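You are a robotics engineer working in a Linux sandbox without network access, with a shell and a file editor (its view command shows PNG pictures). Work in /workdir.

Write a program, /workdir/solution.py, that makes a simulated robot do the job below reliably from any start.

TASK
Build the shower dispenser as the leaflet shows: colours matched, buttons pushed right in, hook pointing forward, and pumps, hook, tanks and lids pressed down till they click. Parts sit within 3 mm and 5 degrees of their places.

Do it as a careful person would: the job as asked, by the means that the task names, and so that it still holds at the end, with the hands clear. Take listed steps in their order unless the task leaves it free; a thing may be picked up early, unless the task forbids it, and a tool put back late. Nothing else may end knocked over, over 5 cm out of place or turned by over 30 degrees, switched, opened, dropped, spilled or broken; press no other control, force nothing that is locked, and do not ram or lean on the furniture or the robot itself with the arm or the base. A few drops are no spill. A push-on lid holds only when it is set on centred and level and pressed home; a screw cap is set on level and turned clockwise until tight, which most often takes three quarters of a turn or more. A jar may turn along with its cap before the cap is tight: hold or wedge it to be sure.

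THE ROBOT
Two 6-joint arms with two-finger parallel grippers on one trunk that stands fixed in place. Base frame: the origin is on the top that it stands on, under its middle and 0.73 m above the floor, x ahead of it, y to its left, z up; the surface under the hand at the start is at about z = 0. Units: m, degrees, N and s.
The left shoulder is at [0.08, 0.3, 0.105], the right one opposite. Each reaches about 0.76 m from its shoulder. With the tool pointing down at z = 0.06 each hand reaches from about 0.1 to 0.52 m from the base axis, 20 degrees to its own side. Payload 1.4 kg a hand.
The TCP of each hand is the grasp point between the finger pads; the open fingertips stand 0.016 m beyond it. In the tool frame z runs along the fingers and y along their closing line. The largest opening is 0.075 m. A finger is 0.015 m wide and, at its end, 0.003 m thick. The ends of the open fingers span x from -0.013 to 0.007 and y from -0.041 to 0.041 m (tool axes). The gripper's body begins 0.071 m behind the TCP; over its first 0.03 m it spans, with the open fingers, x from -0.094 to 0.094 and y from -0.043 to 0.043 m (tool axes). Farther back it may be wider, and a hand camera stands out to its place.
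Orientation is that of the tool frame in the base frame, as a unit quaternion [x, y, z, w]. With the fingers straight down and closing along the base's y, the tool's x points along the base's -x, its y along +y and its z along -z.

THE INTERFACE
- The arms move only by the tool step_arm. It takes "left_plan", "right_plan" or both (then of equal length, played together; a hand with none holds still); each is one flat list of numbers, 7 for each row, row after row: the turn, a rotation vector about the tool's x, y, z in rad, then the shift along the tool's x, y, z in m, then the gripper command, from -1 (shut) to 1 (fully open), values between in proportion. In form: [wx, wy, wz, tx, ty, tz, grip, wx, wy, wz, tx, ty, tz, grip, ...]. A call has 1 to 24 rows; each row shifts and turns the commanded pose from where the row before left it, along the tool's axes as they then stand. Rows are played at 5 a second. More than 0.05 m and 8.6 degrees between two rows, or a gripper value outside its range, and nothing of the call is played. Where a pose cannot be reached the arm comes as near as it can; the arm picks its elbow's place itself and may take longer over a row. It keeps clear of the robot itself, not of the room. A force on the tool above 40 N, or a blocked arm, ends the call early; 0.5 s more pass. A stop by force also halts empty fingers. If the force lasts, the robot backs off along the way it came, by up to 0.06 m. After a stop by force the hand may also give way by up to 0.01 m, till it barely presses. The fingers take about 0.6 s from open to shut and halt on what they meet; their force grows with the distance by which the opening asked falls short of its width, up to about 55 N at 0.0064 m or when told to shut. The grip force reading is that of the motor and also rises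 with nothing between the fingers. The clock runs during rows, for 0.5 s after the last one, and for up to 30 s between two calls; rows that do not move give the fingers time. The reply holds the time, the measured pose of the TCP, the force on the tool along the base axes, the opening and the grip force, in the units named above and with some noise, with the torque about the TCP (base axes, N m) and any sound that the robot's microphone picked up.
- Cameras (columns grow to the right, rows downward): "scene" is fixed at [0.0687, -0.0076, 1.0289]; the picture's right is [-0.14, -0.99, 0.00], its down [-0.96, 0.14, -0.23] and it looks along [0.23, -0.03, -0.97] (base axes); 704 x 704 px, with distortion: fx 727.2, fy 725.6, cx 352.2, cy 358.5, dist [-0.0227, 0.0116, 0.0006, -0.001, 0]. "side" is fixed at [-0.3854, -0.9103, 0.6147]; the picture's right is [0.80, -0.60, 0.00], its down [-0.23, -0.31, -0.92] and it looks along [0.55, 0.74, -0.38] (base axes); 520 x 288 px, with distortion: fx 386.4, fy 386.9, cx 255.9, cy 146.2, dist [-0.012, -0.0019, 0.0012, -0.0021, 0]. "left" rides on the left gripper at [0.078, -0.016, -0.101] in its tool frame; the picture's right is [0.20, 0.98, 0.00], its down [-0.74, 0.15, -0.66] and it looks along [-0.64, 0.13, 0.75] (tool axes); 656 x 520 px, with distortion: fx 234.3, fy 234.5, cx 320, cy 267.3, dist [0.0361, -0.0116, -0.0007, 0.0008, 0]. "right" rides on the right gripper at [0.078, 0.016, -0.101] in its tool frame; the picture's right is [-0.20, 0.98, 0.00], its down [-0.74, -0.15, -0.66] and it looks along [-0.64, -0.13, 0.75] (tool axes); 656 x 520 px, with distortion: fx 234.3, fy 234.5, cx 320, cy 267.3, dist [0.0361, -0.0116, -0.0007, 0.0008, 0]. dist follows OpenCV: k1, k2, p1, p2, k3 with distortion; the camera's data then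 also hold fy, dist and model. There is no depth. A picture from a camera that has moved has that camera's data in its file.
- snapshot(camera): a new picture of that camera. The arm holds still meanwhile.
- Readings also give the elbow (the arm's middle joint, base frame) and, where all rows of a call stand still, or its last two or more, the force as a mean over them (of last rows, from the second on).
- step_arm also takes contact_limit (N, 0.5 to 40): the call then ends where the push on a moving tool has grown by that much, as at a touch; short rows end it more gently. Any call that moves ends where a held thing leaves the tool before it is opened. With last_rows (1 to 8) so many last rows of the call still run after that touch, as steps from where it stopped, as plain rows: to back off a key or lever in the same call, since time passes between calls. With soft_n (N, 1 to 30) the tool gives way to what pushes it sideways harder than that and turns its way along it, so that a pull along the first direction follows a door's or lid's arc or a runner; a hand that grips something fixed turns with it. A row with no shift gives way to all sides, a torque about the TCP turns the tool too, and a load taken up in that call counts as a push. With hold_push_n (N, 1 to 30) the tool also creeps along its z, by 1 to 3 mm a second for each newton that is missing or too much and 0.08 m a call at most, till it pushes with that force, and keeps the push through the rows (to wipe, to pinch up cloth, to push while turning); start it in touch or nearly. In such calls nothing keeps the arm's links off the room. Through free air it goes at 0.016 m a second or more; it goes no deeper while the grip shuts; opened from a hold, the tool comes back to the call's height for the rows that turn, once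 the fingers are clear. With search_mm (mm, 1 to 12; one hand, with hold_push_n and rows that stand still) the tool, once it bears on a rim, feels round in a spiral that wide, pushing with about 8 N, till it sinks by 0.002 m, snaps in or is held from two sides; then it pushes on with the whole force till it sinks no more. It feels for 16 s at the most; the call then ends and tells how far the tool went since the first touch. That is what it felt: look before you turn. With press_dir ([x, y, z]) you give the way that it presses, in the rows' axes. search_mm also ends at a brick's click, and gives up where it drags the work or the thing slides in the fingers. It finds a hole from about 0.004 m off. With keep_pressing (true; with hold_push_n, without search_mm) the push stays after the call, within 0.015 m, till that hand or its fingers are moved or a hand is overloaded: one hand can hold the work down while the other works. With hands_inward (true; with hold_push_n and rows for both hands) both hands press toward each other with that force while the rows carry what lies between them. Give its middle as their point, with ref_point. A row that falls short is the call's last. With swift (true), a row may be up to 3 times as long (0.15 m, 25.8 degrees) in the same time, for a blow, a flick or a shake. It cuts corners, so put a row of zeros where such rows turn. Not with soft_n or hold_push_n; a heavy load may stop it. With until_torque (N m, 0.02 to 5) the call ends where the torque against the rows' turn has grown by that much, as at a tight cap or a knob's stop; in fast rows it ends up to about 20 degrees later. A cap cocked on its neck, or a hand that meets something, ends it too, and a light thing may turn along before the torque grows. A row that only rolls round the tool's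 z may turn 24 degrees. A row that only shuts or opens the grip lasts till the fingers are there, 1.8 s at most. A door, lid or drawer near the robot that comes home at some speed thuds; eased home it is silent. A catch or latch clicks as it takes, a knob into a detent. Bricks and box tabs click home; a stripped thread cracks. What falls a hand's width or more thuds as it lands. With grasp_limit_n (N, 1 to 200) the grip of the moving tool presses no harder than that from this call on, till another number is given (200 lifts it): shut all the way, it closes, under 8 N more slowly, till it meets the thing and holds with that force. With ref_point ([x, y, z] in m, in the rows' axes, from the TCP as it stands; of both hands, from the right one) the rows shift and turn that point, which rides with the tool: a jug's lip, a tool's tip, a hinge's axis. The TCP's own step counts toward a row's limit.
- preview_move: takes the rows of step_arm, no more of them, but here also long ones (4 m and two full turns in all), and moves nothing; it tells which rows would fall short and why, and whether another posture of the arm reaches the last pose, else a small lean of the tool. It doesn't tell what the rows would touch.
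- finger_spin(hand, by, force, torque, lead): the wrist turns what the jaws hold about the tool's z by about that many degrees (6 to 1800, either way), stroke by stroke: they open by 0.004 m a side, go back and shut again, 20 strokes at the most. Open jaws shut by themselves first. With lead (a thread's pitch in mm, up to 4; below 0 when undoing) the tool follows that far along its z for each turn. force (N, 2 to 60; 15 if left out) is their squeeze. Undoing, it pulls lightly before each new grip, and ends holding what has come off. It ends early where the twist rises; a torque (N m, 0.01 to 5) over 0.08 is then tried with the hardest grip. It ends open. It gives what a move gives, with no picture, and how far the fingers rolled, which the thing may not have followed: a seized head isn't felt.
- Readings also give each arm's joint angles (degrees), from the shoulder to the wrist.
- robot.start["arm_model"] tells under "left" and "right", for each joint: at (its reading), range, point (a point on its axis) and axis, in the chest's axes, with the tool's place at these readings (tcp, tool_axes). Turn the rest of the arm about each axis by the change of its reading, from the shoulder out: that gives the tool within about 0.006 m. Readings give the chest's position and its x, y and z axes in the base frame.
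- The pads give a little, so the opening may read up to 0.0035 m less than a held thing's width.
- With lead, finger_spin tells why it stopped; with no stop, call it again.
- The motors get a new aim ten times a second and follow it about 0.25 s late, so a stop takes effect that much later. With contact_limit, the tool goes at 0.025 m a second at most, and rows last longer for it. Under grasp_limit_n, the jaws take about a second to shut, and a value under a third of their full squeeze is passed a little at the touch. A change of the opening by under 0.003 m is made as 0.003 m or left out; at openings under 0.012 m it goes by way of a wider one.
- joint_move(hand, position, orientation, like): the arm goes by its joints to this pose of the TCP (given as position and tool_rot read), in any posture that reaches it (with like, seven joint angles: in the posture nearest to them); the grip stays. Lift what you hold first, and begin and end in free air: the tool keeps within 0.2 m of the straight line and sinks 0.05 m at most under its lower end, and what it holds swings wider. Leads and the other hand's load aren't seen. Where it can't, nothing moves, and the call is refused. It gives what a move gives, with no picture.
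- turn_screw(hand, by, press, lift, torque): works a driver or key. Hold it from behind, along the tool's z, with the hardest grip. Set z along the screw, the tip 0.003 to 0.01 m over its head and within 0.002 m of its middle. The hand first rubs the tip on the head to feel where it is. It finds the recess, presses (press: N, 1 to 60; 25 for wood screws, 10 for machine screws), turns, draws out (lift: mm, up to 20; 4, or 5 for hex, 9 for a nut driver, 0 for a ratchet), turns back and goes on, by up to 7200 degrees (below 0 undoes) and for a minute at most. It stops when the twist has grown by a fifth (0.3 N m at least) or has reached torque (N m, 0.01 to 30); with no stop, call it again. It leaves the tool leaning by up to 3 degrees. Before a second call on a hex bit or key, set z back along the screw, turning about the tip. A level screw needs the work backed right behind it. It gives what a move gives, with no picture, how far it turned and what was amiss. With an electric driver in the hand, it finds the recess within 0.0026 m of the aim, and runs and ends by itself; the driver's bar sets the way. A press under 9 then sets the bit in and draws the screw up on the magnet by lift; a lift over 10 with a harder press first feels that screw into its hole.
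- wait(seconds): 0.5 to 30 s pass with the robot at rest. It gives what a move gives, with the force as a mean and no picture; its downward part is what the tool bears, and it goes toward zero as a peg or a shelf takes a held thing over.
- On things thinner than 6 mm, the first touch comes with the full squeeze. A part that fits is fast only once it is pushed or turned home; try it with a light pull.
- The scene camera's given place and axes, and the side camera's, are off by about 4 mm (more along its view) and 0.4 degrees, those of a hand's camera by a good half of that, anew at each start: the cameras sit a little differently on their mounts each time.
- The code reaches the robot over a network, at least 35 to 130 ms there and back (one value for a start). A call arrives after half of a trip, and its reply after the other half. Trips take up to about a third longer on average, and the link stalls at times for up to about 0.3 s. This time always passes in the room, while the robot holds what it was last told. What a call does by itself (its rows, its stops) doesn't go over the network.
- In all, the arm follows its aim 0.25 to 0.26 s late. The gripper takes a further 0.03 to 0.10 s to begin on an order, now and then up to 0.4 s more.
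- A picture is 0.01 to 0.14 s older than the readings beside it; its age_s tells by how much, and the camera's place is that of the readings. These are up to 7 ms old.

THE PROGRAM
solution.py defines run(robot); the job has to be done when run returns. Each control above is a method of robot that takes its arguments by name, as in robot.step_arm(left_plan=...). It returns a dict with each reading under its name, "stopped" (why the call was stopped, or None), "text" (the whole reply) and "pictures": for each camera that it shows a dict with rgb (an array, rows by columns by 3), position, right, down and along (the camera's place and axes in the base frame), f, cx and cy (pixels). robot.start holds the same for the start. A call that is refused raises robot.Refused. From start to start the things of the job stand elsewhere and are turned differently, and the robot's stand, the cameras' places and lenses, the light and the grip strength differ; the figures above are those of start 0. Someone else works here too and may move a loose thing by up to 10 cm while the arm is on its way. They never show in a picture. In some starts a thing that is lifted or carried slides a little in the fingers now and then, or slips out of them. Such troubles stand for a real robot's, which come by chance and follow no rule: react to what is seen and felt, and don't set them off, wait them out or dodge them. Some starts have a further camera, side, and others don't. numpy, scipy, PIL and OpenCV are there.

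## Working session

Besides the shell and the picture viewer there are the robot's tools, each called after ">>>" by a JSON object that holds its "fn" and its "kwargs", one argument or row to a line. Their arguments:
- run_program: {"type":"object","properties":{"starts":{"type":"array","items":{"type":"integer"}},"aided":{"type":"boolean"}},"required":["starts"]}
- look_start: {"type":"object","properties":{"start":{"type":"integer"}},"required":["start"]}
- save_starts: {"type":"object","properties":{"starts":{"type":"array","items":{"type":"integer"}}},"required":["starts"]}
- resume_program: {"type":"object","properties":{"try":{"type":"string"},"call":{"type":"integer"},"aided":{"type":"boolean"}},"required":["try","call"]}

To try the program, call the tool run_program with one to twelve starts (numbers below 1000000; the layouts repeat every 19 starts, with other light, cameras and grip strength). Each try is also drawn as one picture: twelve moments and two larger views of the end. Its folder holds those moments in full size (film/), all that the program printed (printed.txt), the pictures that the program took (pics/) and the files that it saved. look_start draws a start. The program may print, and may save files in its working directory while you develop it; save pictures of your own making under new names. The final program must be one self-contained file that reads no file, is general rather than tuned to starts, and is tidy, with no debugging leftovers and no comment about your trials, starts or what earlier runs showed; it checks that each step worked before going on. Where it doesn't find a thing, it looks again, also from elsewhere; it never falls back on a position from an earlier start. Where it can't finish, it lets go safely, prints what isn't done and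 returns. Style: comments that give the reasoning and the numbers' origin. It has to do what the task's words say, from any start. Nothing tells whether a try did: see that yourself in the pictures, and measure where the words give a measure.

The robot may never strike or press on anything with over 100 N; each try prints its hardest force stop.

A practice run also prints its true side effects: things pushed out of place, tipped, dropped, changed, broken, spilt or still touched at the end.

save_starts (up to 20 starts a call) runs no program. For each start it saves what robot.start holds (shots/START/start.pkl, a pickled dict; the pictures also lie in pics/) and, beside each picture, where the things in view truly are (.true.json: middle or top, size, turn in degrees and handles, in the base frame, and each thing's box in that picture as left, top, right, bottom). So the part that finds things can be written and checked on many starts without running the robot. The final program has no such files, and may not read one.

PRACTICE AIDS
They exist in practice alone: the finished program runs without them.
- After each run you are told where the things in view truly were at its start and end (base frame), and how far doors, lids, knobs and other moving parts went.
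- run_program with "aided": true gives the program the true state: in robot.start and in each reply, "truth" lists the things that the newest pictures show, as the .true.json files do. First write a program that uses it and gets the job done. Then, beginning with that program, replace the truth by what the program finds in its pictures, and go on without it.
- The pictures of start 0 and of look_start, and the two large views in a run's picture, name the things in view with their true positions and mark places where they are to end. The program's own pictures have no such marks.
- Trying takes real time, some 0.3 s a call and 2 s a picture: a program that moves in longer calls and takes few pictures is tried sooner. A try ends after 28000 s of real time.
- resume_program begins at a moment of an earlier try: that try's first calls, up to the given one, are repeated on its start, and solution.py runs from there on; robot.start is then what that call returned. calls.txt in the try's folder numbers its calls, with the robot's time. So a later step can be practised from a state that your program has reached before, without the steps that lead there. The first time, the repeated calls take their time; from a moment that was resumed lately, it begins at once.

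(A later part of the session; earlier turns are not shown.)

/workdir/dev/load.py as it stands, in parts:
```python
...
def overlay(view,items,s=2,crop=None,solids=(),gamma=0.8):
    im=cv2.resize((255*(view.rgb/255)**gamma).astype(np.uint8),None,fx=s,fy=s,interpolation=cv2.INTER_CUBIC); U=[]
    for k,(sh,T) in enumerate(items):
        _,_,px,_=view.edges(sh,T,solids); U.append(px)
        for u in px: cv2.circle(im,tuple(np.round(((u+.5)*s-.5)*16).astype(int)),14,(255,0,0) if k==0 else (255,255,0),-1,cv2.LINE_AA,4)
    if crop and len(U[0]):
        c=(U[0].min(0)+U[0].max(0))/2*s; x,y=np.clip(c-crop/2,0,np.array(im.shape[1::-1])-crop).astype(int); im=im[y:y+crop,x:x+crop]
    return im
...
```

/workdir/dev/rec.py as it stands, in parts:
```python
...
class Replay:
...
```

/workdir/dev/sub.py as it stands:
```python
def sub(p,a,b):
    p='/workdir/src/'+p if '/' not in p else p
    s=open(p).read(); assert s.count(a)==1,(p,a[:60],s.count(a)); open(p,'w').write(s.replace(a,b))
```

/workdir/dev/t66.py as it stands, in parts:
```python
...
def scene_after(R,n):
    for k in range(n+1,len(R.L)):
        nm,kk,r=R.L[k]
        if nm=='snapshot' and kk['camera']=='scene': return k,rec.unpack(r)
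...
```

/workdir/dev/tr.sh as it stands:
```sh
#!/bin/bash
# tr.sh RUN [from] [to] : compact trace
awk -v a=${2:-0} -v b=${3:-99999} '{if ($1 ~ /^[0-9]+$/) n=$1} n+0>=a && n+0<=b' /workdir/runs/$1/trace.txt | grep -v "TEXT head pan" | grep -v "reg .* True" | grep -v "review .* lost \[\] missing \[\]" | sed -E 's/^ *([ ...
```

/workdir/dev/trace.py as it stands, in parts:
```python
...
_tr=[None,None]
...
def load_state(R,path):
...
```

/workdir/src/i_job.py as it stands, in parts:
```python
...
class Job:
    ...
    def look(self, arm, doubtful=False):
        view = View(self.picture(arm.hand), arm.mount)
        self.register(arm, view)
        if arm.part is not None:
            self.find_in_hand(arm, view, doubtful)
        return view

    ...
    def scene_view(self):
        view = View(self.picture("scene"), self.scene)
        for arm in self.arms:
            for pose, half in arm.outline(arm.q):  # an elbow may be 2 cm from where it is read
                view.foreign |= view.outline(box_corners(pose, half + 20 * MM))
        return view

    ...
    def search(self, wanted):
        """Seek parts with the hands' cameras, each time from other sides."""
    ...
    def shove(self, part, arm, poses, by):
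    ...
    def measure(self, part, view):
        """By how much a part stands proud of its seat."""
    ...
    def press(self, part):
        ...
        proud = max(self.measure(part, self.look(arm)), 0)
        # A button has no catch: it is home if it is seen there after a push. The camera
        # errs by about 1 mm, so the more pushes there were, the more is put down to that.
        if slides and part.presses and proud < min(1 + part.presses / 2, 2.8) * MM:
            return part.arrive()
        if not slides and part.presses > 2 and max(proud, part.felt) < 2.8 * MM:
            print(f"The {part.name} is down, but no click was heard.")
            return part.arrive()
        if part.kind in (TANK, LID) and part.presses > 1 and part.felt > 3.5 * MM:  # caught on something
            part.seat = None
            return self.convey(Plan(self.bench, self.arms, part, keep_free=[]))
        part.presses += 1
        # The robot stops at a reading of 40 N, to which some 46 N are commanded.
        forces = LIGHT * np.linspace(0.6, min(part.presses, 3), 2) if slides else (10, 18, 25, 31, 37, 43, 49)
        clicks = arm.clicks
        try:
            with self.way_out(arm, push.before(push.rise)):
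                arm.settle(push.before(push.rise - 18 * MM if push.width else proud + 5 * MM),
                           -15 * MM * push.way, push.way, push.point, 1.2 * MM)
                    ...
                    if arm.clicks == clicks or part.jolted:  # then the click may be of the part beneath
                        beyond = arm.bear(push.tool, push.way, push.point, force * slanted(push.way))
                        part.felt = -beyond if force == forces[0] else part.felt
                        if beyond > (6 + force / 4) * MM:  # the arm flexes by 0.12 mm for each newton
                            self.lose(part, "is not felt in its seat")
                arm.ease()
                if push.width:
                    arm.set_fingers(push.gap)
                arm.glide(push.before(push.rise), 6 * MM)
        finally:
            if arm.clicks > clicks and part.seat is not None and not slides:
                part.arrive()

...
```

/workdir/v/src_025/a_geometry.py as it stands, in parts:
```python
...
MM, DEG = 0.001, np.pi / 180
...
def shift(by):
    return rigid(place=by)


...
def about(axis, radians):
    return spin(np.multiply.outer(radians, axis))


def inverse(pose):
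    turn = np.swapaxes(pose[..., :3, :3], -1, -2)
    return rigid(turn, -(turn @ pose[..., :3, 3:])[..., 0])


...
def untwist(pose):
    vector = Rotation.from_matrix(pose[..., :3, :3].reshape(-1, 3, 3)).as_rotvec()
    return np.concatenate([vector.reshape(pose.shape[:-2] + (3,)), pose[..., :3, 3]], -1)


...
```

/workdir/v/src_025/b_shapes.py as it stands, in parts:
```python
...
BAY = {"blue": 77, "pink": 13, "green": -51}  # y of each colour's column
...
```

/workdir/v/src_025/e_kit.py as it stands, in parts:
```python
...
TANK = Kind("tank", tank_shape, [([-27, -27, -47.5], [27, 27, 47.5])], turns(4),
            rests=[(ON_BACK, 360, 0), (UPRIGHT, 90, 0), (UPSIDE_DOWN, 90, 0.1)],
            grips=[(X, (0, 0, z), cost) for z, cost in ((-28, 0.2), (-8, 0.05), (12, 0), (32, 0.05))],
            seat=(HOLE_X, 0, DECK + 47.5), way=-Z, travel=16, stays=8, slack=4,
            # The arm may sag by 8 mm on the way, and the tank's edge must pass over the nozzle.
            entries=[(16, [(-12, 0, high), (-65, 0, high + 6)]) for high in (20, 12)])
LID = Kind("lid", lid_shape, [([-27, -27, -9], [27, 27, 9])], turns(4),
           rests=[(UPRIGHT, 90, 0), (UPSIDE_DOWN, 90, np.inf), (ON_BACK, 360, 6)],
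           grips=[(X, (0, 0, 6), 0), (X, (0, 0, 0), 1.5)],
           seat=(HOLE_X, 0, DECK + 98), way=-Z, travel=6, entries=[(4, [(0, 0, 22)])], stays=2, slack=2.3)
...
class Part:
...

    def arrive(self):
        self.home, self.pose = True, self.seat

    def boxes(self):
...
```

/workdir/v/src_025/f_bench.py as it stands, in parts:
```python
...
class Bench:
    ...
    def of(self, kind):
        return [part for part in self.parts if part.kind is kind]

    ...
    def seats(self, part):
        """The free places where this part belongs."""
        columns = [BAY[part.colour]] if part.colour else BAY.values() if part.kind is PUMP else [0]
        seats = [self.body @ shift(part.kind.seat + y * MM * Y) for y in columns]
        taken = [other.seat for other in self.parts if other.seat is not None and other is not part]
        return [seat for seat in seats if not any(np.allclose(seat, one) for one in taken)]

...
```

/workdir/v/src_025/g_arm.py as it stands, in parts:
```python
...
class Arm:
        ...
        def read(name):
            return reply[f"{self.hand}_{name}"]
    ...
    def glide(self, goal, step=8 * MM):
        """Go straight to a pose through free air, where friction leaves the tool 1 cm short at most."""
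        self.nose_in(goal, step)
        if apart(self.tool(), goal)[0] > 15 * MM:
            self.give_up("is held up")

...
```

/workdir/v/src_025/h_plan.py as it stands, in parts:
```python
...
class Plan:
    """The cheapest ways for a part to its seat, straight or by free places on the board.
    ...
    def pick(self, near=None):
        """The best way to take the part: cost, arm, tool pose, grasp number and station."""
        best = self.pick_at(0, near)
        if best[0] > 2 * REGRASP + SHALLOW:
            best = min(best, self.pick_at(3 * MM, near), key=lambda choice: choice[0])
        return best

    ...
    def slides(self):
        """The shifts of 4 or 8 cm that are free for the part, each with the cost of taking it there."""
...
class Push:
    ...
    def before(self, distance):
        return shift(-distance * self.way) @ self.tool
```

```bash
cd /workdir; cat src/c_vision.py; sed -n 95,202p src/b_shapes.py
```

```text
# --------------------------------------------------------------------------
# Vision: fitting a shape's edges to pictures.
# --------------------------------------------------------------------------

def soft(value, width):
    return 1 / (1 + np.exp(np.clip(-value / width, -20, 20)))


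def sample(image, pixels):
    """Bilinear look-up of an n x m array of pixels."""
    return cv2.remap(image, pixels.astype(np.float32), None, cv2.INTER_LINEAR,
                     borderMode=cv2.BORDER_REPLICATE)


def given_pose(picture):
    axes = np.array([picture["right"], picture["down"], picture["along"]]).T
    return rigid(Rotation.from_matrix(axes).as_matrix(), picture["position"])


class View:
    """A picture, its camera's pose, and how much each pixel has each look."""

    def __init__(self, picture, pose, solids=()):
        self.pose, self.solids = pose, list(solids)
        self.rgb = picture["rgb"].astype(np.float32)
        self.focal = np.array([picture["f"], picture.get("fy", picture["f"])])
        self.centre = np.array([picture["cx"], picture["cy"]])
        self.lens = np.array(picture.get("dist", np.zeros(5)), float)
        self.size = np.array(self.rgb.shape[1::-1])
        # Ratios of the channels stay put when the light changes. As logarithms
        # (red / green, blue / green), the board is at (0.31, -0.16).
        red, green, blue = np.log(cv2.GaussianBlur(self.rgb, (0, 0), 0.7) + 8).transpose(2, 0, 1)
        u, v, level = red - green, blue - green, (red + green + blue) / 3
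        board = (abs(u - 0.31) < 0.12) & (abs(v + 0.16) < 0.12) & (abs(level - 4.45) < 0.45)
        middle = 4.5
        if board.mean() > 0.02:
            u, v = u - np.median(u[board]) + 0.31, v - np.median(v[board]) - 0.16
            middle = np.median(level[board])
        # The limits lie between white (0.05, 0) and each colour with the lamp's glare on it.
        rosy = u + 0.1 * soft(red - np.log(256), 0.01)  # where red is at its top, there is more of it
        tints = np.array([np.minimum(v - u - 0.16, -u - 0.03), np.minimum(rosy - 0.15, rosy + 1.5 * v - 0.26),
                          np.minimum(-u, -v) - 0.06])
        grey = soft(0.23 - u + v, 0.05) * soft(-tints.max(0), 0.035)
        # A part tints the white beside it, so its own fuller colour must count for more.
        colours = list(soft(tints, 0.035) * np.clip(0.7 + tints, 0.7, 1.2))
        bright = soft(level - middle - 0.2, 0.1)
        brown = soft(u - 0.22, 0.03) * soft(-v, 0.03) * soft(middle + 0.5 - level, 0.1)
        # A pump is told from the board by its hue, and from grey things by its brightness.
        black, white = grey * (1 - bright), grey * bright
        self.looks = np.array(colours + [2 * level, -2 * level, grey, black, brown, soft(-v - 0.8, 0.05),
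                                         0.8 * (black - level), 0.5 * (white + grey + level), 2 * level],
                              np.float32)
        # How much a step in brightness, either way, counts for an edge of each look.
        self.blind = 1.0 * (np.array(LOOKS) == "crease")
        self.foreign = np.zeros(self.size[::-1], np.uint8)  # where the robot's arms may show

    def project(self, points):
        local = (points - self.pose[:3, 3]) @ self.pose[:3, :3]
        flat = local[..., :2] / np.maximum(local[..., 2:], 0.01)
        x, y = flat[..., 0], flat[..., 1]
        k1, k2, p1, p2, k3 = self.lens
        r2 = np.minimum(x * x + y * y, 3.6)  # the lens model folds back beyond the corners
        gain = 1 + r2 * (k1 + r2 * (k2 + r2 * k3))
        bent = np.stack([x * gain + 2 * p1 * x * y + p2 * (r2 + 2 * x * x),
                         y * gain + 2 * p2 * x * y + p1 * (r2 + 2 * y * y)], -1)
        return bent * self.focal + self.centre

    def at_height(self, pixels, z):
        """Where the rays of these pixels meet a level plane."""
        flat = cv2.undistortPoints(((pixels - self.centre) / self.focal).reshape(-1, 1, 2),
                                   np.eye(3), self.lens)[:, 0]
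        rays = np.c_[flat, np.ones(len(flat))] @ self.pose[:3, :3].T
        eye = self.pose[:3, 3]
        return eye + rays * ((z - eye[2]) / np.minimum(rays[:, 2], -1e-3))[:, None]

    def scale(self, point):
        """Pixels per metre at a point."""
        return self.focal[0] / np.maximum((point - self.pose[:3, 3]) @ self.pose[:3, 2], 0.03)

    def outline(self, corners):
        """A mask of what a convex thing with these corners covers."""
        pairs = np.array(list(itertools.combinations(corners, 2)))
        points = np.linspace(pairs[:, 0], pairs[:, 1], 12).reshape(-1, 3)
        points = points[unit(points - self.pose[:3, 3]) @ self.pose[:3, 2] > 0.3]
        mask = np.zeros(self.size[::-1], np.uint8)
        if len(points) > 2:
            cv2.fillConvexPoly(mask, cv2.convexHull(np.rint(self.project(points)).astype(np.int32)), 1)
        return mask

    def blobs(self, look, z, allowed, least=0.5):
        """Patches of a look, laid on a level plane: their points and areas."""
        mask = (self.looks[LOOKS.index(look)] > least).astype(np.uint8) & allowed
        mask = cv2.morphologyEx(mask, cv2.MORPH_OPEN, np.ones((3, 3), np.uint8))
        for contour in cv2.findContours(mask, cv2.RETR_LIST, cv2.CHAIN_APPROX_NONE)[0]:
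            if cv2.contourArea(contour, oriented=True) < 0:  # the others are holes
                points = self.at_height(contour[:, 0].astype(float), z)
                yield points, cv2.contourArea(points[:, :2].astype(np.float32))

    def sees(self, points, solids=()):
        """Which points are in the picture, with no solid in front of them."""
        pixels, eye = self.project(points), self.pose[:3, 3]
        seen = ((pixels > 3) & (pixels < self.size - 4)).all(1)
        seen &= (points - eye) @ self.pose[:3, 2] > 0.02
        for planes in self.solids + list(solids):
            start = planes[:, :3] @ eye + planes[:, 3]
            rate = (points[seen] - eye) @ planes[:, :3].T
            share = -start / np.where(abs(rate) < 1e-12, 1e-12, rate)
            enter = np.where(rate < 0, share, 0).max(1)
            leave = np.where(rate >= 0, share, 1).min(1)
            seen[seen] = np.maximum(enter, 0) >= np.minimum(leave, 1)
        return seen

    def edges(self, shape, pose, solids=()):
        """The edge samples in sight: numbers, points, pixels and inward normals."""
        to_eye = unit(carry(inverse(pose), self.pose[None, :3, 3]) - shape.points)
        least = np.where(shape.hidden.any(1), 0, 0.15)  # marks blur at a grazing angle
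        # An edge seen end on covers few pixels, so it keeps only as few of its samples.
        kept = np.arange(len(least)) * 0.618 % 1 < 1.25 * across(shape.along, to_eye)
        facing = (shape.face * to_eye).sum(1)
        if shape.chrome and not self.blind.all():  # by its hue, a face that mirrors the board is board
            kept &= shape.hidden.any(1) | ((2 * facing[:, None] * shape.face - to_eye) @ pose[2, :3] > 0)
        index = np.flatnonzero(kept & (facing > least) & ((shape.hidden * to_eye).sum(1) <= 0))
        points = carry(pose, shape.points[index])
        seen = self.sees(points, list(solids) + placed(shape, pose, -0.4 * MM))
        index, points = index[seen], points[seen]
        pixels = self.project(points)
        along, inward = (self.project(points + 1e-4 * way[index] @ pose[:3, :3].T) - pixels
                         for way in (shape.along, shape.inward))
        normals = unit(along[:, ::-1] * [-1, 1])
        return index, points, pixels, normals * np.sign((normals * inward).sum(1))[:, None]

    def contrast(self, looks, pixels, normals, reach):
        """How much more of its look lies inside each edge than outside it."""
        inner, outer = (np.clip(np.rint(pixels + way * reach * normals), 0, self.size - 1).astype(int)
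                        for way in (1, -1))
        step = self.looks[looks, inner[..., 1], inner[..., 0]] - self.looks[looks, outer[..., 1], outer[..., 0]]
        if self.blind[looks].any():
            plain = self.looks[-1, inner[..., 1], inner[..., 0]] - self.looks[-1, outer[..., 1], outer[..., 0]]
            step = np.where(self.blind[looks], np.maximum(step, self.blind[looks] * np.minimum(abs(plain), 1)), step)
        return np.clip(step, -0.5, 1)

    def support(self, shape, pose, solids):
        """A coarse count of the edge samples that are borne out."""
        index, _, pixels, normals = self.edges(shape, pose, solids)
        return self.contrast(shape.look[index], pixels, normals, max(2, 2.5 * MM * self.scale(pose[:3, 3]))).sum()

    def search(self, looks, pixels, normals, reach):
        """The offset of the best edge along each normal, and its strength (0 to 1)."""
        offsets = np.arange(-round(2 * reach), round(2 * reach) + 1) / 2
        line = pixels[:, None] + offsets[:, None] * normals[:, None]
        across = normals[:, None]
        step = length(sample(self.rgb, line + across / 2) - sample(self.rgb, line - across / 2))
        # A bright colour bleeds 2 px into a dark ground, but a narrow mark must be sampled nearer.
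        match = np.sort([self.contrast(looks[:, None], line, across, r) for r in (1.6, 2.6, 3.6)], 0)[1:].mean(0)
        strength = np.clip(1.3 * match, 0, 1) * np.minimum(1.3 * step / (step + 10), 1)
        peak = (step[:, 1:-1] >= step[:, 2:]) & (step[:, 1:-1] > step[:, :-2])
        strength = strength[:, 1:-1] * peak
        best = (strength * np.exp(-0.5 * (offsets[1:-1] / reach) ** 2)).argmax(1)
        row = np.arange(len(best))
        a, b, c = (step[row, best + k] for k in range(3))
        fine = np.clip(0.5 * (a - c) / np.minimum(a - 2 * b + c, -1e-6), -1, 1)
        return offsets[best + 1] + fine / 2, strength[row, best]

    def slopes(self, points, normals, frame):
        """Pixels that each edge moves along its normal for a twist in `frame`."""
        local = (points - self.pose[:3, 3]) @ self.pose[:3, :3]
        pull = normals * self.focal / local[:, 2:]
        pull = np.c_[pull, -(pull * local[:, :2]).sum(1) / local[:, 2]]
        pull = pull @ self.pose[:3, :3].T @ frame[:3, :3]
        return np.c_[np.cross(carry(inverse(frame), points), pull), pull]


def placed(shape, pose, grow=1.5 * MM):
    """A shape's solids at a pose, as planes."""
    back = inverse(pose)
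    return [planes @ back - [0, 0, 0, grow] for planes in shape.solids]


@dataclass
class Fit:
    pose: np.ndarray
    score: float        # the share of the edges in sight that were found in place
    count: int          # edge samples in sight
    weight: np.ndarray  # what the pictures tell of a twist in the fit's frame (1 / covariance)

    @property
    def merit(self):
        """The edges explained, beyond the 0.3 of them that chance may give."""
        return (self.score - 0.3) * self.count


def fit(views, shape, guess, sigma, frame=None, solids=()):
    """The pose of a shape that is off `guess` by about `sigma`, a twist in `frame`."""
    frame = shift(guess[:3, 3]) if frame is None else frame
    local = inverse(frame) @ guess
    rng = np.random.default_rng(0)

    def sightings(six):
        pose = frame @ twist(six) @ local
        found = [(view, *view.edges(shape, pose, solids)) for view in views]
        return [entry for entry in found if len(entry[1])]

    def doubt(found, sigma):
        """By how many pixels the edges may be off."""
        return max([np.sqrt(((view.slopes(points, normals, frame) * sigma) ** 2).sum(1).mean())
                    for view, _, points, _, normals in found], default=0)

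    # Far off, nearest edges mislead: draw poses and keep the best, in rounds.
    six, width = np.zeros(6), sigma
    found = sightings(six)
    for _ in range(7):
        off = doubt(found, width)
        if off < 1.5:
            break
        draws = six + width * np.r_[np.zeros((1, 6)), rng.normal(size=(300, 6))]
        poses, merit = frame @ twist(draws) @ local, -0.7 * ((draws / sigma) ** 2).sum(1)
        for view, index, points, _, normals in found:
            pick = rng.permutation(len(index))[:200]
            pixels = view.project(carry(poses, shape.points[index[pick]]))
            widest = np.maximum(5 * MM * view.scale(points[pick, None]), 5)  # within the narrower marks
            for reach in (2, np.clip(off / 2, 3, widest)):
                merit += view.contrast(shape.look[index[pick]], pixels, normals[pick], reach).sum(1) / 2
        best = draws[np.argsort(-merit)[:15]]
        six, width = best[:7].mean(0), 0.25 * width + 0.75 * best.std(0)
        found = sightings(six)

    # Then Gauss-Newton on the distances to the edges, searching ever nearer.
    weight, hits = np.zeros((6, 6)), [np.zeros(0)]
    for reach in (6, 4, 3, 2.5, 2, 2):
        if not found:
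            break
        # Close by, the 0.25 mm to which a shape is known count for more than the blur.
        coarse = np.concatenate([np.hypot(0.95, 0.35 * MM * view.scale(points))
                                 for view, _, points, _, _ in found])
        reach = min(reach, 2 + 2 * doubt(found, sigma))
        slope, offset, strength = (np.concatenate(column) for column in zip(*[
            (view.slopes(points, normals, frame),
             *view.search(shape.look[index], pixels, normals, reach * np.median(coarse) ** 2))
            for view, index, points, pixels, normals in found]))
        slope, offset, step = slope / coarse[:, None], offset / coarse, np.zeros(6)
        for _ in range(4):
            miss = offset - slope @ step
            trust = strength / (1 + (miss / (reach / 4)) ** 2) / (reach / 3) ** 2
            weight = slope.T @ (trust[:, None] * slope)
            step = np.linalg.solve(weight + np.diag(sigma ** -2.0),
                                   slope.T @ (trust * offset) - six / sigma ** 2)
        hits = [strength * np.exp(-0.5 * ((offset - slope @ step) / 0.8) ** 2)]
        six = untwist(twist(step) @ twist(six))
        found = sightings(six)
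    hits = hits[0]
    return Fit(frame @ twist(six) @ local, hits.sum() / max(len(hits), 1), len(hits), weight)


def sweep(view, shape, poses, span, solids=()):
    """Slide a shape over the table from each pose; the best places, likeliest first."""
    step = 3 * MM if max(span) < 0.06 else 5 * MM
    slides = np.stack(np.meshgrid(*(np.arange(-s, s + MM, step) for s in span)), -1).reshape(-1, 2)
    results = []
    for pose in poses:
        index, points, pixels, normals = view.edges(shape, pose, solids)
        if len(index) < 12:
            continue
        pick = np.unique(np.linspace(0, len(index) - 1, 90).astype(int))
        rates = np.array([view.project(points[pick] + MM * way) - pixels[pick] for way in (X, Y)]) / MM
        moved = pixels[pick] + np.tensordot(slides, rates, 1)
        reach = max(2, step * view.scale(pose[:3, 3]))
        merit = view.contrast(shape.look[index[pick]], moved, normals[pick], reach).mean(1)
        # Of two equal matches, the one that explains more edges is the likelier.
        results.append((merit.max() * len(index) ** 0.3, shift([*slides[merit.argmax()], 0]) @ pose))
    return [pose for _, pose in sorted(results, key=lambda result: -result[0])]
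    shape.patch(ring(9, 6.3, 18), "light")   # the nozzle's foot
    shape.patch(ring(3.75, 23, 16), "dark")  # its bore
    return shape.finish()


def button_shape(colour):
    shape = Shape(3)
    half = np.array([19.0, 18.0, 11.0])
    shape.solid(np.vstack([block(cut - half, half - cut) for cut in 1.2 * (1 - np.eye(3))]), colour)
    for a, b in itertools.combinations([X, Y, Z, -X, -Y, -Z], 2):
        if a @ b == 0:
            middle, along = (a + b) * (half - 0.55), np.cross(a, b) * (half - 3)
            shape.edge(middle - along, middle + along, "crease", a - b / 9, b - a, a / 9 - b)
    return shape.finish()


def lid_shape(colour):
    shape = Shape(3)
    shape.solid(np.vstack([rounded(27, 7.5, -3), rounded(27, 7.5, 7), rounded(24.5, 5, 9)]), colour)
    shape.solid(np.vstack([rounded(21, 4, -9), rounded(23, 4, -3)]))
    return shape.finish()


def tank_shape(colour):
    """Clear walls, with a band round the foot and a label on every side."""
    shape = Shape(4)
    band = (-43.5, -25.5)
    shape.solid(np.vstack([rounded(27, 7, -47.5), rounded(27, 7, 47.5)]), "grey",
                where=lambda middle: not band[0] < middle[2] < band[1])
    for out in (X, Y, -X, -Y):
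        side = np.cross(Z, out)
        shape.patch(oblong(27.3 * out + 4.5 * Z, 18.9 * side, 22.5 * Z), colour)
        for z, inward in zip(band, (Z, -Z)):
            middle = 27.2 * out + z * Z
            shape.edge(middle - 20 * side, middle + 20 * side, colour, out, inward)
    return shape.finish()


def hook_shape():
    """A block and its wire."""
    shape, half = Shape(2.5, chrome=True), np.array([12, 8, 22])
    shape.solid(block(-half, half))
    for out in (X, Y, Z, -X, -Y, -Z):
        side = np.roll(out, 1)
        shape.patch(oblong(out * half, side * (half - 0.2), np.cross(out, side) * (half - 0.2)), "grey")
    for ends in ([[-12, 0, 12], [-30, 0, 12]], [[-30, 0, 12], [-34, 0, 24]]):  # its bright core only
        shape.solid(rod(*ends, 2.6), "grey", where=lambda middle: length(middle - np.mean(ends, 0)) < 3)
    shape.patch(rod(*ends, 3)[12:], "grey")  # its cut end
    return shape.finish()


# The body's frame lies on the table under the middle of its outline.
BOARD_TOP, DECK, FRONT, PLATE_TOP = 12, 62, -40.5, 102
BAY = {"blue": 77, "pink": 13, "green": -51}  # y of each colour's column
HOLE_X, SLOT, WINDOW_Z = 7.5, np.array([4.5, -97.5, DECK]), 38


def body_shape():
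    shape = Shape(4)
    for colour, y in BAY.items():
        shape.patch(oblong(np.array([-29.5, y, DECK]), 7 * X, 28 * Y), colour)
        shape.patch(ring(12.5, DECK) + [HOLE_X, y, 0], "dark")
        shape.patch(oblong(np.array([FRONT, y, WINDOW_Z]), -18.5 * Y, 11.5 * Z), "dark")
        shape.patch(oblong(np.array([FRONT, y, 55.8]), -28 * Y, 4.4 * Z), colour)
    shape.patch(oblong(SLOT, 12.5 * X, 8.5 * Y), "dark")
    shape.edge([-40.6, 106, DECK], [-40.6, -106, DECK], "light", Z)
    shape.edge([-36, -111.1, DECK], [36, -111.1, DECK], "light", Z)
    shape.edge([34, 111.1, DECK], [-36, 111.1, DECK], "light", Z)
    shape.edge([40.6, -106, DECK], [40.6, -86, DECK], "light", Z)
    shape.edge([40.5, -85, 101.6], [40.5, 107, 101.6], "grey", Z)
    shape.solid(block([FRONT, -111, BOARD_TOP], [40.5, 111, DECK]))
    shape.solid(block([36.5, -85, DECK], [40.5, 107, 101.6]))
    # The board's outline, far out, steadies the tilt of a view.
    shape.spacing = 12
    shape.patch(block([-133.4, -345.3, 0], [142.3, 371.2, 11.4])[[1, 5, 7, 3]], "brown")
    return shape.finish()


def leaflet_shape():
    """The card in its own frame: it stands on the y axis and faces -x."""
    shape = Shape(10)
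    shape.patch(oblong(152 * Z, -210 * Y, 151 * Z), "grey")
    shape.solid(block([0, -210, 0], [3, 210, 304]))
    shape.spacing = 4
    for colour, y in zip(COLOURS, (-122, -148, -174)):  # the lids in the plan view
        shape.patch(oblong(np.array([0, y, 69]), -11 * Y, 12 * Z), colour)
    return shape.finish()


def finger_shape(gap):
    """Both fingers in the tool frame, as their own camera sees them."""
    shape = Shape(2)
    to_camera = unit([0.6, 0, -0.8])
    for side in (1, -1):
        def at(x, y, z):
            return np.array([x, side * (y + gap / MM / 2), z])
        shape.edge(at(5.7, 3.1, 15), at(5.8, 7.5, -11), "dark", to_camera, -side * Y)
        shape.edge(at(5.8, 7.5, -11), at(6, 21.6, -45), "dark", to_camera, -side * Y)
        for _ in range(3):
            shape.edge(at(5.7, 0.6, 16.2), at(5.7, 2.2, 16.2), "dark", to_camera, -Z)
        shape.edge(at(-9, -0.15, 12), at(-38, 1.05, -21), "dark", to_camera, side * Y)
        for corners in ([(5.7, 0, 16.2), (5.7, 3, 16.2), (-6, 0, 16.2), (-6, 3, 16.2),
                         (6, 0, -11), (6, 7.5, -11), (-29, 0, -11), (-29, 7.5, -11)],
                        [(6, 0, -11), (6, 7.5, -11), (-29, 0, -11), (-29, 7.5, -11),
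                         (7, 2, -68), (7, 30, -62), (-75, 2, -62), (-75, 30, -62)]):
            shape.solid(np.array([at(*corner) for corner in corners]))
    shape.solid(block([-95, -70, -110], [10, 70, -64]))
    return shape.finish()
```

```bash
cd /workdir/dev; python3 - <<'E'
import glob,re
for f in sorted(glob.glob('../runs/02[0-5]_*/trace.txt')):
    L=open(f).read().split('\n'); cur=None
    for l in L:
        if ' push ' in l: cur=dict(name=l.split('push ')[1].split(' cost')[0]) if 'tank' in l else None
        if cur is None: continue
        m=re.search(r'measure .*?\[(.*?)\].*tilt (\d+) yaw (-?[\d.]+)',l)
        if m: cur['m']=float(m.group(1).split()[2]); cur['t0']=(float(m.group(3))+45)%90-45
        m=re.search(r'fingers 0.0 -> ([\d.]+)',l)
        if m: cur['gap']=float(m.group(1))
        m=re.search(r'HOME .* yaw (-?[\d.]+)',l)
        if m:
            cur['t1']=(float(m.group(1))+45)%90-45
            if abs(cur.get('t0',0))>=2 or abs(cur['t1'])>=2 or cur.get('gap',0)>53.6 or abs(cur.get('m',0)-cur.get('t0',0))>1.2: print(f.split('/')[2],l.split()[0],cur)
            cur=None
E
```

```text
020_start24 431 {'name': 'blue tank right', 'm': -1.66, 't0': -2.0, 'gap': 53.6, 't1': -2.0}
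022_start71 447 {'name': 'pink tank left', 'm': 0.31, 't0': 0.0, 'gap': 53.8, 't1': 1.0}
022_start73 454 {'name': 'green tank right', 'm': 0.25, 't0': 0.0, 'gap': 54.0, 't1': 1.0}
023_start58 414 {'name': 'pink tank right', 'm': 1.73, 't0': 2.0, 'gap': 53.6, 't1': 1.0}
023_start82 507 {'name': 'pink tank left', 'm': 2.42, 't0': 2.0, 'gap': 53.7, 't1': 2.0}
025_start101 486 {'name': 'pink tank left', 'm': -3.82, 't0': -4.0, 'gap': 54.1, 't1': -3.0}
025_start92 571 {'name': 'green tank right', 'm': 0.23, 't0': 0.0, 'gap': 53.9, 't1': 2.0}
```

```bash
cd /workdir/dev; ./tr.sh 025_start101 340 362 | cut -c1-260; grep -n "TROUBLE\|DROP" ../runs/025_start92/trace.txt | cut -c1-150 | head -20
```

```text
343 pick green button [-104 246 23] up[0 -0 1] cost 8.5 right lean 40 w36 true [-105 246 23] tilt 0 yaw -176.0, est-true [1.4 0 0.1]
346 settle x3 0.8 [0.03 0.05 -0.11 1.39 0.34 0.57]
347 TEXT right hand out of reach, approached as far as the arm can: row 4 (row 4: the arm would meet the other arm; short by 0.005 m and 0.0 degrees)
350 glide [-0 0.26 -0.96] F [-1.3 -7.8 -1.4]
350 TROUBLE the right arm was stopped (out of reach) 
350 ADVANCE ['green button']
354 pick green button [-104 246 23] up[0 -0 1] cost 10.5 right lean 50 w36 true [-105 246 23] tilt 0 yaw -176.0, est-true [1.4 0 0.1]
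354 unblock green button 10.5
354 pick green button [-104 246 23] up[0 -0 1] cost 10.5 right lean 50 w36 true [-105 246 23] tilt 0 yaw -176.0, est-true [1.4 0 0.1]
354 pick green button [-104 246 23] up[0 -0 1] cost 10.5 right lean 50 w36 true [-105 246 23] tilt 0 yaw -176.0, est-true [1.4 0 0.1]
354 pick green button [-104 246 23] up[0 -0 1] cost 10.5 right lean 50 w36 true [-105 246 23] tilt 0 yaw -176.0, est-true [1.4 0 0.1]
354 pick green button [-104 246 23] up[0 -0 1] cost 10.5 right lean 50 w36 true [-105 246 23] tilt 0 yaw -176.0, est-true [1.4 0 0.1]
358 pick green button [-104 246 23] up[0 -0 1] cost 10.0 right lean 50 w36 true [-105 246 23] tilt 0 yaw -176.0, est-true [1.1 0.1 -0.2]
359 settle x1 0.7 [0.10 0.07 0.04 -1.33 -0.68 -1.17]
360 glide [-1.32 0.47 0.13] F [-0.7 0.2 1.8]
361 fingers 0.0 -> 35.0 53.9
362 glide [-2.01 -0.97 -7.53] F [1.8 2.4 -2.6]
113: 109  261.8 DROP pump [ 51.  45. 148.] up[-0.96 -0.15 -0.24]
116: 112  266.9 TROUBLE the right arm was stopped (the held thing left the tool) 
281: 248  570.7 TROUBLE the left arm was stopped (out of reach) 
597: 495 1120.2 DROP green tank [-112.   48.  140.] up[-0.58  0.4   0.71]
600: 498 1125.3 TROUBLE the left arm was stopped (the held thing left the tool) 
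617: 511 1162.5 DROP blue tank [147. -69. 190.] up[-0.8   0.57  0.18]
620: 514 1168.5 TROUBLE the right arm was stopped (the held thing left the tool) 
694: 573 1313.9 TROUBLE there is no way to take the blue tank 
707: 581 1337.4 TROUBLE there is no way to take the blue tank 
719: 586 1352.3 TROUBLE there is no way to take the blue tank 
731: 593 1369.4 TROUBLE there is no way to take the blue tank 
743: 600 1387.9 TROUBLE there is no way to take the blue tank 
755: 607 1404.2 TROUBLE there is no way to take the blue tank 
767: 612 1418.7 TROUBLE there is no way to take the blue tank 
779: 619 1436.5 TROUBLE there is no way to take the blue tank 
```

```bash
cd /workdir; cat src/a_geometry.py src/d_space.py; sed -n 1,95p src/b_shapes.py
```

```text
import contextlib
import itertools
from dataclasses import dataclass

import cv2
import numpy as np
from scipy.sparse.csgraph import dijkstra
from scipy.spatial import ConvexHull
from scipy.spatial.transform import Rotation

MM, DEG = 0.001, np.pi / 180
X, Y, Z = np.eye(3)


# --------------------------------------------------------------------------
# Rigid motions. Poses are 4 x 4 matrices; all of these also take stacks.
# --------------------------------------------------------------------------

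def rigid(turn=np.eye(3), place=np.zeros(3)):
    turn, place = np.asarray(turn, float), np.asarray(place, float)
    pose = np.zeros(np.broadcast_shapes(turn.shape[:-2], place.shape[:-1]) + (4, 4))
    pose[..., :3, :3], pose[..., :3, 3], pose[..., 3, 3] = turn, place, 1
    return pose


def shift(by):
    return rigid(place=by)


def spin(vector):
    """The pose that turns by a rotation vector."""
    vector = np.asarray(vector, float)
    turn = Rotation.from_rotvec(vector.reshape(-1, 3)).as_matrix()
    return rigid(turn.reshape(vector.shape[:-1] + (3, 3)))


def about(axis, radians):
    return spin(np.multiply.outer(radians, axis))


def inverse(pose):
    turn = np.swapaxes(pose[..., :3, :3], -1, -2)
    return rigid(turn, -(turn @ pose[..., :3, 3:])[..., 0])


def twist(six):
    """The pose of a rotation vector and a shift, given as six numbers."""
    six = np.asarray(six, float)
    return shift(six[..., 3:]) @ spin(six[..., :3])


def untwist(pose):
    vector = Rotation.from_matrix(pose[..., :3, :3].reshape(-1, 3, 3)).as_rotvec()
    return np.concatenate([vector.reshape(pose.shape[:-2] + (3,)), pose[..., :3, 3]], -1)


def carry(pose, points):
    """Points (n x 3) of a frame, as seen from outside it."""
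    return points @ np.swapaxes(pose[..., :3, :3], -1, -2) + pose[..., None, :3, 3]


def length(vectors):
    return np.linalg.norm(vectors, axis=-1)


def unit(vectors):
    vectors = np.asarray(vectors, float)
    return vectors / (length(vectors)[..., None] + 1e-12)


def across(vector, axis):
    """The length of a vector's part at right angles to an axis."""
    return length(np.cross(vector, axis))


def between(a, b):
    """The angle between two unit vectors."""
    return np.arccos(np.clip((a * b).sum(-1), -1, 1))


def apart(a, b):
    """The distance and the angle between two poses."""
    step = untwist(inverse(a) @ b)
    return length(step[..., 3:]), length(step[..., :3])


def spread(degrees, millimetres):
    """Standard deviations of a pose, from one or three numbers of each kind."""
    return np.r_[np.broadcast_to(degrees, 3) * DEG, np.broadcast_to(millimetres, 3) * MM]


# --------------------------------------------------------------------------
# The arms. Joints: base yaw, shoulder, elbow, wrist pitch, wrist tilt, roll,
# signed alike for both arms. The lengths are those of robot.start["arm_model"].
# --------------------------------------------------------------------------

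SIDE = {"left": 1, "right": -1}
SHOULDER_OUT, UPPER_ARM, FOREARM, WRIST = 0.020, 0.264, 0.2522, 0.074
FOREARM_BEND = 13.76 * DEG
TOOL = np.array([0.044, 0, 0.1663])  # the TCP, from where the tilt and roll axes cross
# The base could swing farther, but there is no work behind the robot.
# The elbow and the tilt also keep off the angles at which the arm loses a freedom.
LOWEST = np.array([-125, -88, 32, -88, -78, -118]) * DEG
HIGHEST = np.array([125, 118, 175, 88, 78, 118]) * DEG
FULL_GAP = 0.075
STIFFNESS = np.array([80, 80, 80, 10, 10, 10])  # N m per radian: the force read against the lag
MOST_LEAD = 10 * DEG                            # with a larger lag the arm counts as blocked


def links(base, q):
    """The frames of the upper arm, forearm, wrist and tool at joint angles q."""
    q = np.asarray(q, float)
    upper = (shift(base) @ about(Z, q[..., 0]) @ shift(SHOULDER_OUT * X)
             @ about(Y, q[..., 1]))
    fore = upper @ shift(UPPER_ARM * Z) @ about(Y, q[..., 2] - FOREARM_BEND)
    wrist = fore @ shift(FOREARM * Z) @ about(Y, q[..., 3] + FOREARM_BEND)
    tool = wrist @ shift(WRIST * Z) @ about(X, q[..., 4]) @ about(Z, q[..., 5]) @ shift(TOOL)
    return upper, fore, wrist, tool


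def forward(base, q):
    return links(base, q)[3]


def solve(base, pose):
    """Joint angles, elbow up, for tool poses; NaN where the arm is too short."""
    turn = pose[..., :3, :3]
    crossing = pose[..., :3, 3] - turn @ TOOL - base
    yaw = np.arctan2(crossing[..., 1], crossing[..., 0])
    cos, sin = np.cos(yaw)[..., None], np.sin(yaw)[..., None]
    outward = cos * turn[..., 0, :] + sin * turn[..., 1, :]
    sideways = cos * turn[..., 1, :] - sin * turn[..., 0, :]
    pitch = (np.arctan2(outward[..., 2], turn[..., 2, 2]) + np.pi / 2) % (2 * np.pi) - np.pi / 2
    tilt = -np.arcsin(np.clip(sideways[..., 2], -1, 1))
    roll = np.arctan2(sideways[..., 0], sideways[..., 1])
    out = length(crossing[..., :2]) - SHOULDER_OUT - WRIST * np.sin(pitch)
    up = crossing[..., 2] - WRIST * np.cos(pitch)
    bend = (out ** 2 + up ** 2 - UPPER_ARM ** 2 - FOREARM ** 2) / (2 * UPPER_ARM * FOREARM)
    bend = np.arccos(np.where(abs(bend) <= 1, bend, np.nan))
    shoulder = np.arctan2(out, up) - np.arctan2(FOREARM * np.sin(bend),
                                                UPPER_ARM + FOREARM * np.cos(bend))
    elbow = bend + FOREARM_BEND
    return np.stack([yaw, shoulder, elbow, pitch - shoulder - elbow, tilt, roll], -1)


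def jacobian(q):
    """The tool's twist, in its own axes, for a small turn of each joint."""
    return untwist(inverse(forward(X, q)) @ forward(X, q + 1e-5 * np.eye(6))).T / 1e-5


def leads(q, point, force):
    """How far each joint's aim must lead for a point of the tool to push with a force."""
    moved = carry(forward(X, q[..., None, :] + 1e-5 * np.eye(7, 6)), point[..., None, None, :])[..., 0, :]
    return (moved[..., :6, :] - moved[..., 6:, :]) @ force / 1e-5 / STIFFNESS


def limit_gap(q):
    """The angle left to the nearest limit; below zero if out of reach."""
    q = np.asarray(q, float)
    lean = np.sin(np.cumsum(q[..., 1:4], -1) - [0, FOREARM_BEND, 0])
    out = SHOULDER_OUT + lean @ [UPPER_ARM, FOREARM, WRIST]
    # With the wrist over the base's axis, the base's angle is undefined: stay 6 cm in front.
    gap = np.minimum(np.minimum(q - LOWEST, HIGHEST - q).min(-1), (out - 0.06) / 0.3)
    return np.nan_to_num(gap, nan=-1)


# --------------------------------------------------------------------------
# Room to move: the arm is a set of balls, and everything else a set of boxes.
# --------------------------------------------------------------------------

def hand_balls():
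    """Rows of x, y, z, radius in the tool frame, and which finger carries each ball."""
    rows = []
    # A finger is a wedge. Along its slanting back edge the balls lie close together,
    # or a box's edge would pass between them.
    for k, z in enumerate((14.5, 11, 7, 3, -2, -6, -11, -16, -22, -35, -52)):
        radius = np.interp(z, (-52, -11, 14.5), (25, 7.5, 3.3)) / 2
        back = np.interp(z, (-52, -22, 14.5), (-60, -38, -7))
        rows += [(x, side * radius, z, radius, side) for side in (1, -1)
                 for x in np.linspace(back + radius, 6 - radius, 1 if k in (1, 3, 5, 7) else 3)]
    # The rest is padded by 4 mm or more, as the pose is less sure far from the TCP.
    rows += [(x, y, -80, 21, 0) for x in (-78, -52, -27, -3) for y in (-26, 0, 26)]  # palm
    rows += [(-44, 0, z, 38, 0) for z in (-115, -145, -175)]                         # roll motor
    rows += [(x, 0, -118, 22, 0) for x in (15, 45)]                                  # camera's stalk
    rows = np.array(rows)
    return rows[:, :4] * MM, rows[:, 4]


HAND_BALLS, FINGER_OF_BALL = hand_balls()
FORE_BALLS = np.array([(0, 0, z, 0.045) for z in (0.1, 0.15, 0.2, 0.25)])
WRIST_BALLS = np.array([(x, 0, WRIST, 0.04) for x in (-0.06, -0.025, 0.01, 0.045)])
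CAMERA_RADIUS = 26 * MM
NO_LOAD = np.zeros((0, 4))
LEVER = np.array([0.4, 0.4, 0.35, 0.25, 0.2, 0.1])  # about how far a radian moves the hand


def hand_points(gap):
    return HAND_BALLS[:, :3] + np.multiply.outer(np.multiply.outer(gap / 2, FINGER_OF_BALL), Y)


def box(low, high, frame=np.eye(4)):
    """A box, as its middle's pose and half sizes, from two corners in mm."""
    low, high = np.multiply(low, MM), np.multiply(high, MM)
    return frame @ shift((low + high) / 2), (high - low) / 2


def box_gaps(points, radii, boxes):
    """The least gap between sets of balls (... x n x 3) and each box: ... x boxes."""
    flat = np.ascontiguousarray(points.reshape(-1, 3).T, np.float32)
    back = inverse(np.array([pose for pose, _ in boxes])).astype(np.float32)
    gaps = []
    for frame, (_, half) in zip(back, boxes):
        out = abs(frame[:3, :3] @ flat + frame[:3, 3:]) - half[:, None].astype(np.float32)
        gap = np.sqrt((np.maximum(out, 0) ** 2).sum(0)) + np.minimum(out.max(0), 0)
        gaps.append((gap.reshape(points.shape[:-1]) - radii).min(-1))
    return np.stack(gaps, -1)


def arm_balls(base, q, gap, load=NO_LOAD):
    """Middles and radii of the balls of a hand, its load, its wrist and its forearm."""
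    _, fore, wrist, tool = links(base, q)
    groups = [(tool, hand_points(gap)), (tool, load[:, :3]), (wrist, WRIST_BALLS[:, :3]),
              (fore, FORE_BALLS[:, :3])]
    return (np.concatenate([carry(frame, middles) for frame, middles in groups], -2),
            np.concatenate([HAND_BALLS, load, WRIST_BALLS, FORE_BALLS])[:, 3])


def route(start, goal, room, rng):
    """Joint waypoints from start to goal, or None: a roadmap whose edges are tried lazily.

    room(q) gives the gap to each obstacle.
    """
    def far(a, b):
        return length((a - b) * LEVER)

    ends = np.array([start, goal])
    at_ends, least = room(ends), min(limit_gap(ends).min(), 0)
    at_ends = np.minimum(at_ends, np.maximum(at_ends.min(1, keepdims=True), 10 * MM)) - 2 * MM

    def free(q):
        # 25 mm cover the sag and the corners that the lagging arm cuts. The ends may
        # have less, and from there the room must grow.
        need = (at_ends + 0.12 * far(q[:, None], ends)[..., None]).min(1)
        return (room(q) >= np.minimum(need, 25 * MM)).all(1) & (limit_gap(q) >= least)

    if free(np.linspace(start, goal, int(far(start, goal) / 0.012) + 2)).all():
        return ends
    share = np.clip(rng.uniform(-0.3, 1.3, (500, 1)), 0, 1)
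    noise = rng.normal([0, -0.6, -0.3, 0.3, 0, 0], 0.6, (500, 6)) * rng.uniform(0.1, 0.9, (500, 1))
    nodes = np.clip(start + share * (goal - start) + noise, LOWEST + 3 * DEG, HIGHEST - 3 * DEG)
    nodes = np.vstack([ends, nodes[free(nodes)][:120]])
    cost, tried = far(nodes[:, None], nodes) + 0.03, set()
    for _ in range(600):
        before = dijkstra(cost, indices=0, return_predecessors=True)[1]
        chain = [1]
        while chain[0] > 0:
            chain.insert(0, before[chain[0]])
        if chain[0] < 0:
            break
        for a, b in sorted(set(zip(chain, chain[1:])) - tried):
            tried.add((a, b))
            if not free(np.linspace(nodes[a], nodes[b], int(cost[a, b] / 0.012))).all():
                cost[a, b] = cost[b, a] = np.inf
                break
        else:
            return nodes[chain]
    return None


# --------------------------------------------------------------------------
# Shapes of the kit, as edges to look for. Sizes are in mm, measured from
# close-ups. In every part's frame z is up and -x the front when it is built in.
# --------------------------------------------------------------------------

COLOURS = ("blue", "pink", "green")
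LOOKS = COLOURS + ("light", "dark", "grey", "black", "brown", "yellow", "barrel", "nozzle", "crease")


class Shape:
    """Sample points on edges, each with the look of its inner side, and convex solids."""

    def __init__(self, spacing, chrome=False):
        self.spacing, self.chrome = spacing, chrome
        self.rows, self.solids, self.corners = [], [], np.zeros((0, 3))

    def edge(self, a, b, look, face, inward=None, hidden=(0, 0, 0)):
        """Seen while `face` is turned to the camera and `hidden` is not."""
        a, b = np.asarray(a, float), np.asarray(b, float)
        along, count = unit(b - a), max(1, round(length(b - a) / self.spacing))
        inward = np.cross(face, along) if inward is None else inward
        for share in (np.arange(count) + 0.5) / count:
            self.rows.append([*(a + share * (b - a)) * MM, *along, *unit(inward), *face, *hidden,
                              LOOKS.index(look)])

    def patch(self, outline, look):
        """A flat mark; its outline runs anticlockwise as seen from outside."""
        face = unit(np.cross(outline[1] - outline[0], outline[2] - outline[1]))
        for a, b in zip(outline, np.roll(outline, -1, 0)):
            self.edge(a, b, look, face)

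    def solid(self, points, look=None, where=lambda middle: True):
        """A convex solid: it hides what is behind it, and shows its silhouette."""
        hull = ConvexHull(points)
        self.solids.append(np.unique(hull.equations.round(6), axis=0) * [1, 1, 1, MM])
        self.corners = np.vstack([self.corners, points[hull.vertices] * MM])
        for corners, plane, beside in zip(hull.simplices, hull.equations, hull.neighbors):
            for k, other in enumerate(hull.equations[beside, :3]):
                a, b = points[np.delete(corners, k)]
                if look and plane[:3] @ other < 0.9999 and where((a + b) / 2):
                    self.edge(a, b, look, plane[:3], -plane[:3] - other, other)

    def finish(self):
        table = np.array(self.rows).reshape(-1, 16)
        self.points, self.along, self.inward, self.face, self.hidden = np.hsplit(table[:, :15], 5)
        self.look = table[:, 15].astype(int)
        return self

    def joined(self, members):
        """This shape with others at their poses. Of those, only dark and coloured edges are plain enough."""
        whole = Shape(0)
        whole.rows, whole.solids = list(self.rows), list(self.solids)
        for shape, pose in members:
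            ways = [way @ pose[:3, :3].T for way in (shape.along, shape.inward, shape.face, shape.hidden)]
            rows = np.hstack([carry(pose, shape.points), *ways, shape.look[:, None]])
            whole.rows += [row for row, look in zip(rows, shape.look) if LOOKS[look] in COLOURS + ("dark",)]
            whole.solids += [planes @ inverse(pose) for planes in shape.solids]
        return whole.finish()


def ring(radius, z, sides=24):
    angle = np.arange(sides) * 2 * np.pi / sides
    return np.c_[radius * np.cos(angle), radius * np.sin(angle), np.full(sides, z)]


def rounded(half, radius, z):
    """A square with round corners."""
    angle = np.array([0, 30, 60, 90]) * DEG
    return np.array([[(half - radius) * sx + radius * np.cos(a + k * np.pi / 2),
                      (half - radius) * sy + radius * np.sin(a + k * np.pi / 2), z]
                     for k, (sx, sy) in enumerate([(1, 1), (-1, 1), (-1, -1), (1, -1)])
                     for a in angle])


def oblong(middle, u, v):
    return np.array([middle - u - v, middle + u - v, middle + u + v, middle - u + v])


def block(low, high):
    return np.array(list(itertools.product(*zip(low, high))), float)


def rod(a, b, radius):
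    along = unit(np.subtract(b, a))
    circle = ring(radius, 0, 12) @ np.array([Y, np.cross(along, Y), along])
    return np.vstack([circle + a, circle + b])


def pump_shape():
    shape = Shape(3)
    shape.solid(np.vstack([ring(10.3, -23), ring(11.8, -21), ring(11.8, 6.3)]), "barrel")
    shape.solid(np.vstack([ring(9, 6.3), ring(9, 19.3), ring(6.1, 23)]), "nozzle")
    shape.patch(ring(9, 6.3, 18), "light")   # the nozzle's foot
```

```bash
cd /workdir/dev; cp -r ../src ../v/src_026pre; python3 - <<'E'
from sub import sub
sub('e_kit.py','''    def arrive(self):
        self.home, self.pose = True, self.seat
''','''    def askew(self):
        """By how much it is turned in its seat. Only a tank can be, as it sits on a round nozzle."""
        return untwist(inverse(self.seat) @ self.pose)[2] * (self.kind is TANK)

    def arrive(self):
        self.home, self.pose = True, self.seat @ about(Z, self.askew())
''')
sub('f_bench.py','''        columns = [BAY[part.colour]] if''','''        for tank in self.of(TANK):  # a lid misses its tank if their headings differ by 3 degrees
            if part.kind is LID and tank.colour == part.colour and tank.home:
                return [tank.pose @ shift(LID.seat - TANK.seat)]
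        columns = [BAY[part.colour]] if''')
sub('i_job.py','''        if part.kind in (TANK, LID) and part.presses > 1 and part.felt > 3.5 * MM:  # caught on something
            part.seat = None
''','''        # The task allows 5 degrees, and the push may turn a tank by 2 more.
        caught = part.kind in (TANK, LID) and part.presses > 1 and part.felt > 3.5 * MM
        if caught or abs(part.askew()) > 3.2 * DEG and not part.presses and part.attempts < 8:
            part.seat = None
''')
sub('i_job.py','''                arm.glide(push.before(push.rise), 6 * MM)
        finally:''','''                arm.glide(push.before(push.rise), 6 * MM)
            if part.kind is TANK:
                self.measure(part, self.look(arm))
        finally:''')
E
cat > t72.py <<'E'
from t66 import *
from load import _tr,_job
import sys
run,n,name=sys.argv[1],int(sys.argv[2]),sys.argv[3]
d='../runs/'+run; R=rec.Replay(d); _tr[:]=[None,R]
st=sorted(int(f.split('_')[-1][:-4]) for f in glob.glob(f'{d}/st/state_*')); n=min(s for s in st if s>=n); print(n)
job=load_state(R,f'{d}/st/state_{n}.pkl'); b=job.bench; R.n=n
k,r=scene_after(R,n); R.truth=r['truth']; R.n=k-1
v=job.scene_view()
for p in b.parts:
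    if p.name==name and not p.home and p.pose is not None:
        pl=Plan(b,job.arms,p); pl.pick(); t=time.time(); print([(round(a,1),np.round(by/MM)) for a,by in sorted(pl.slides(),key=lambda s:s[0])][:8]); c=pl.shove(); print('shove',c[0],c[1] and c[1].hand,c[3],time.time()-t)
        cv2.imwrite('../v/a.png',overlay(v,[(p.shape,p.pose)],3,crop=600)[...,::-1])
E
python3 t72.py 025_start92 580 "blue tank"
```

```text
581
 582    0.0  pick blue tank [ 155. -102.   37.] up[-0.83 -0.56  0.01] cost inf left lean 56 w54 1.0s true [ 155. -102.   38.] tilt 90 yaw 0.0, est-true [-0.  -0.1 -0.9]
[]
shove inf None None 0.04132580757141113
```

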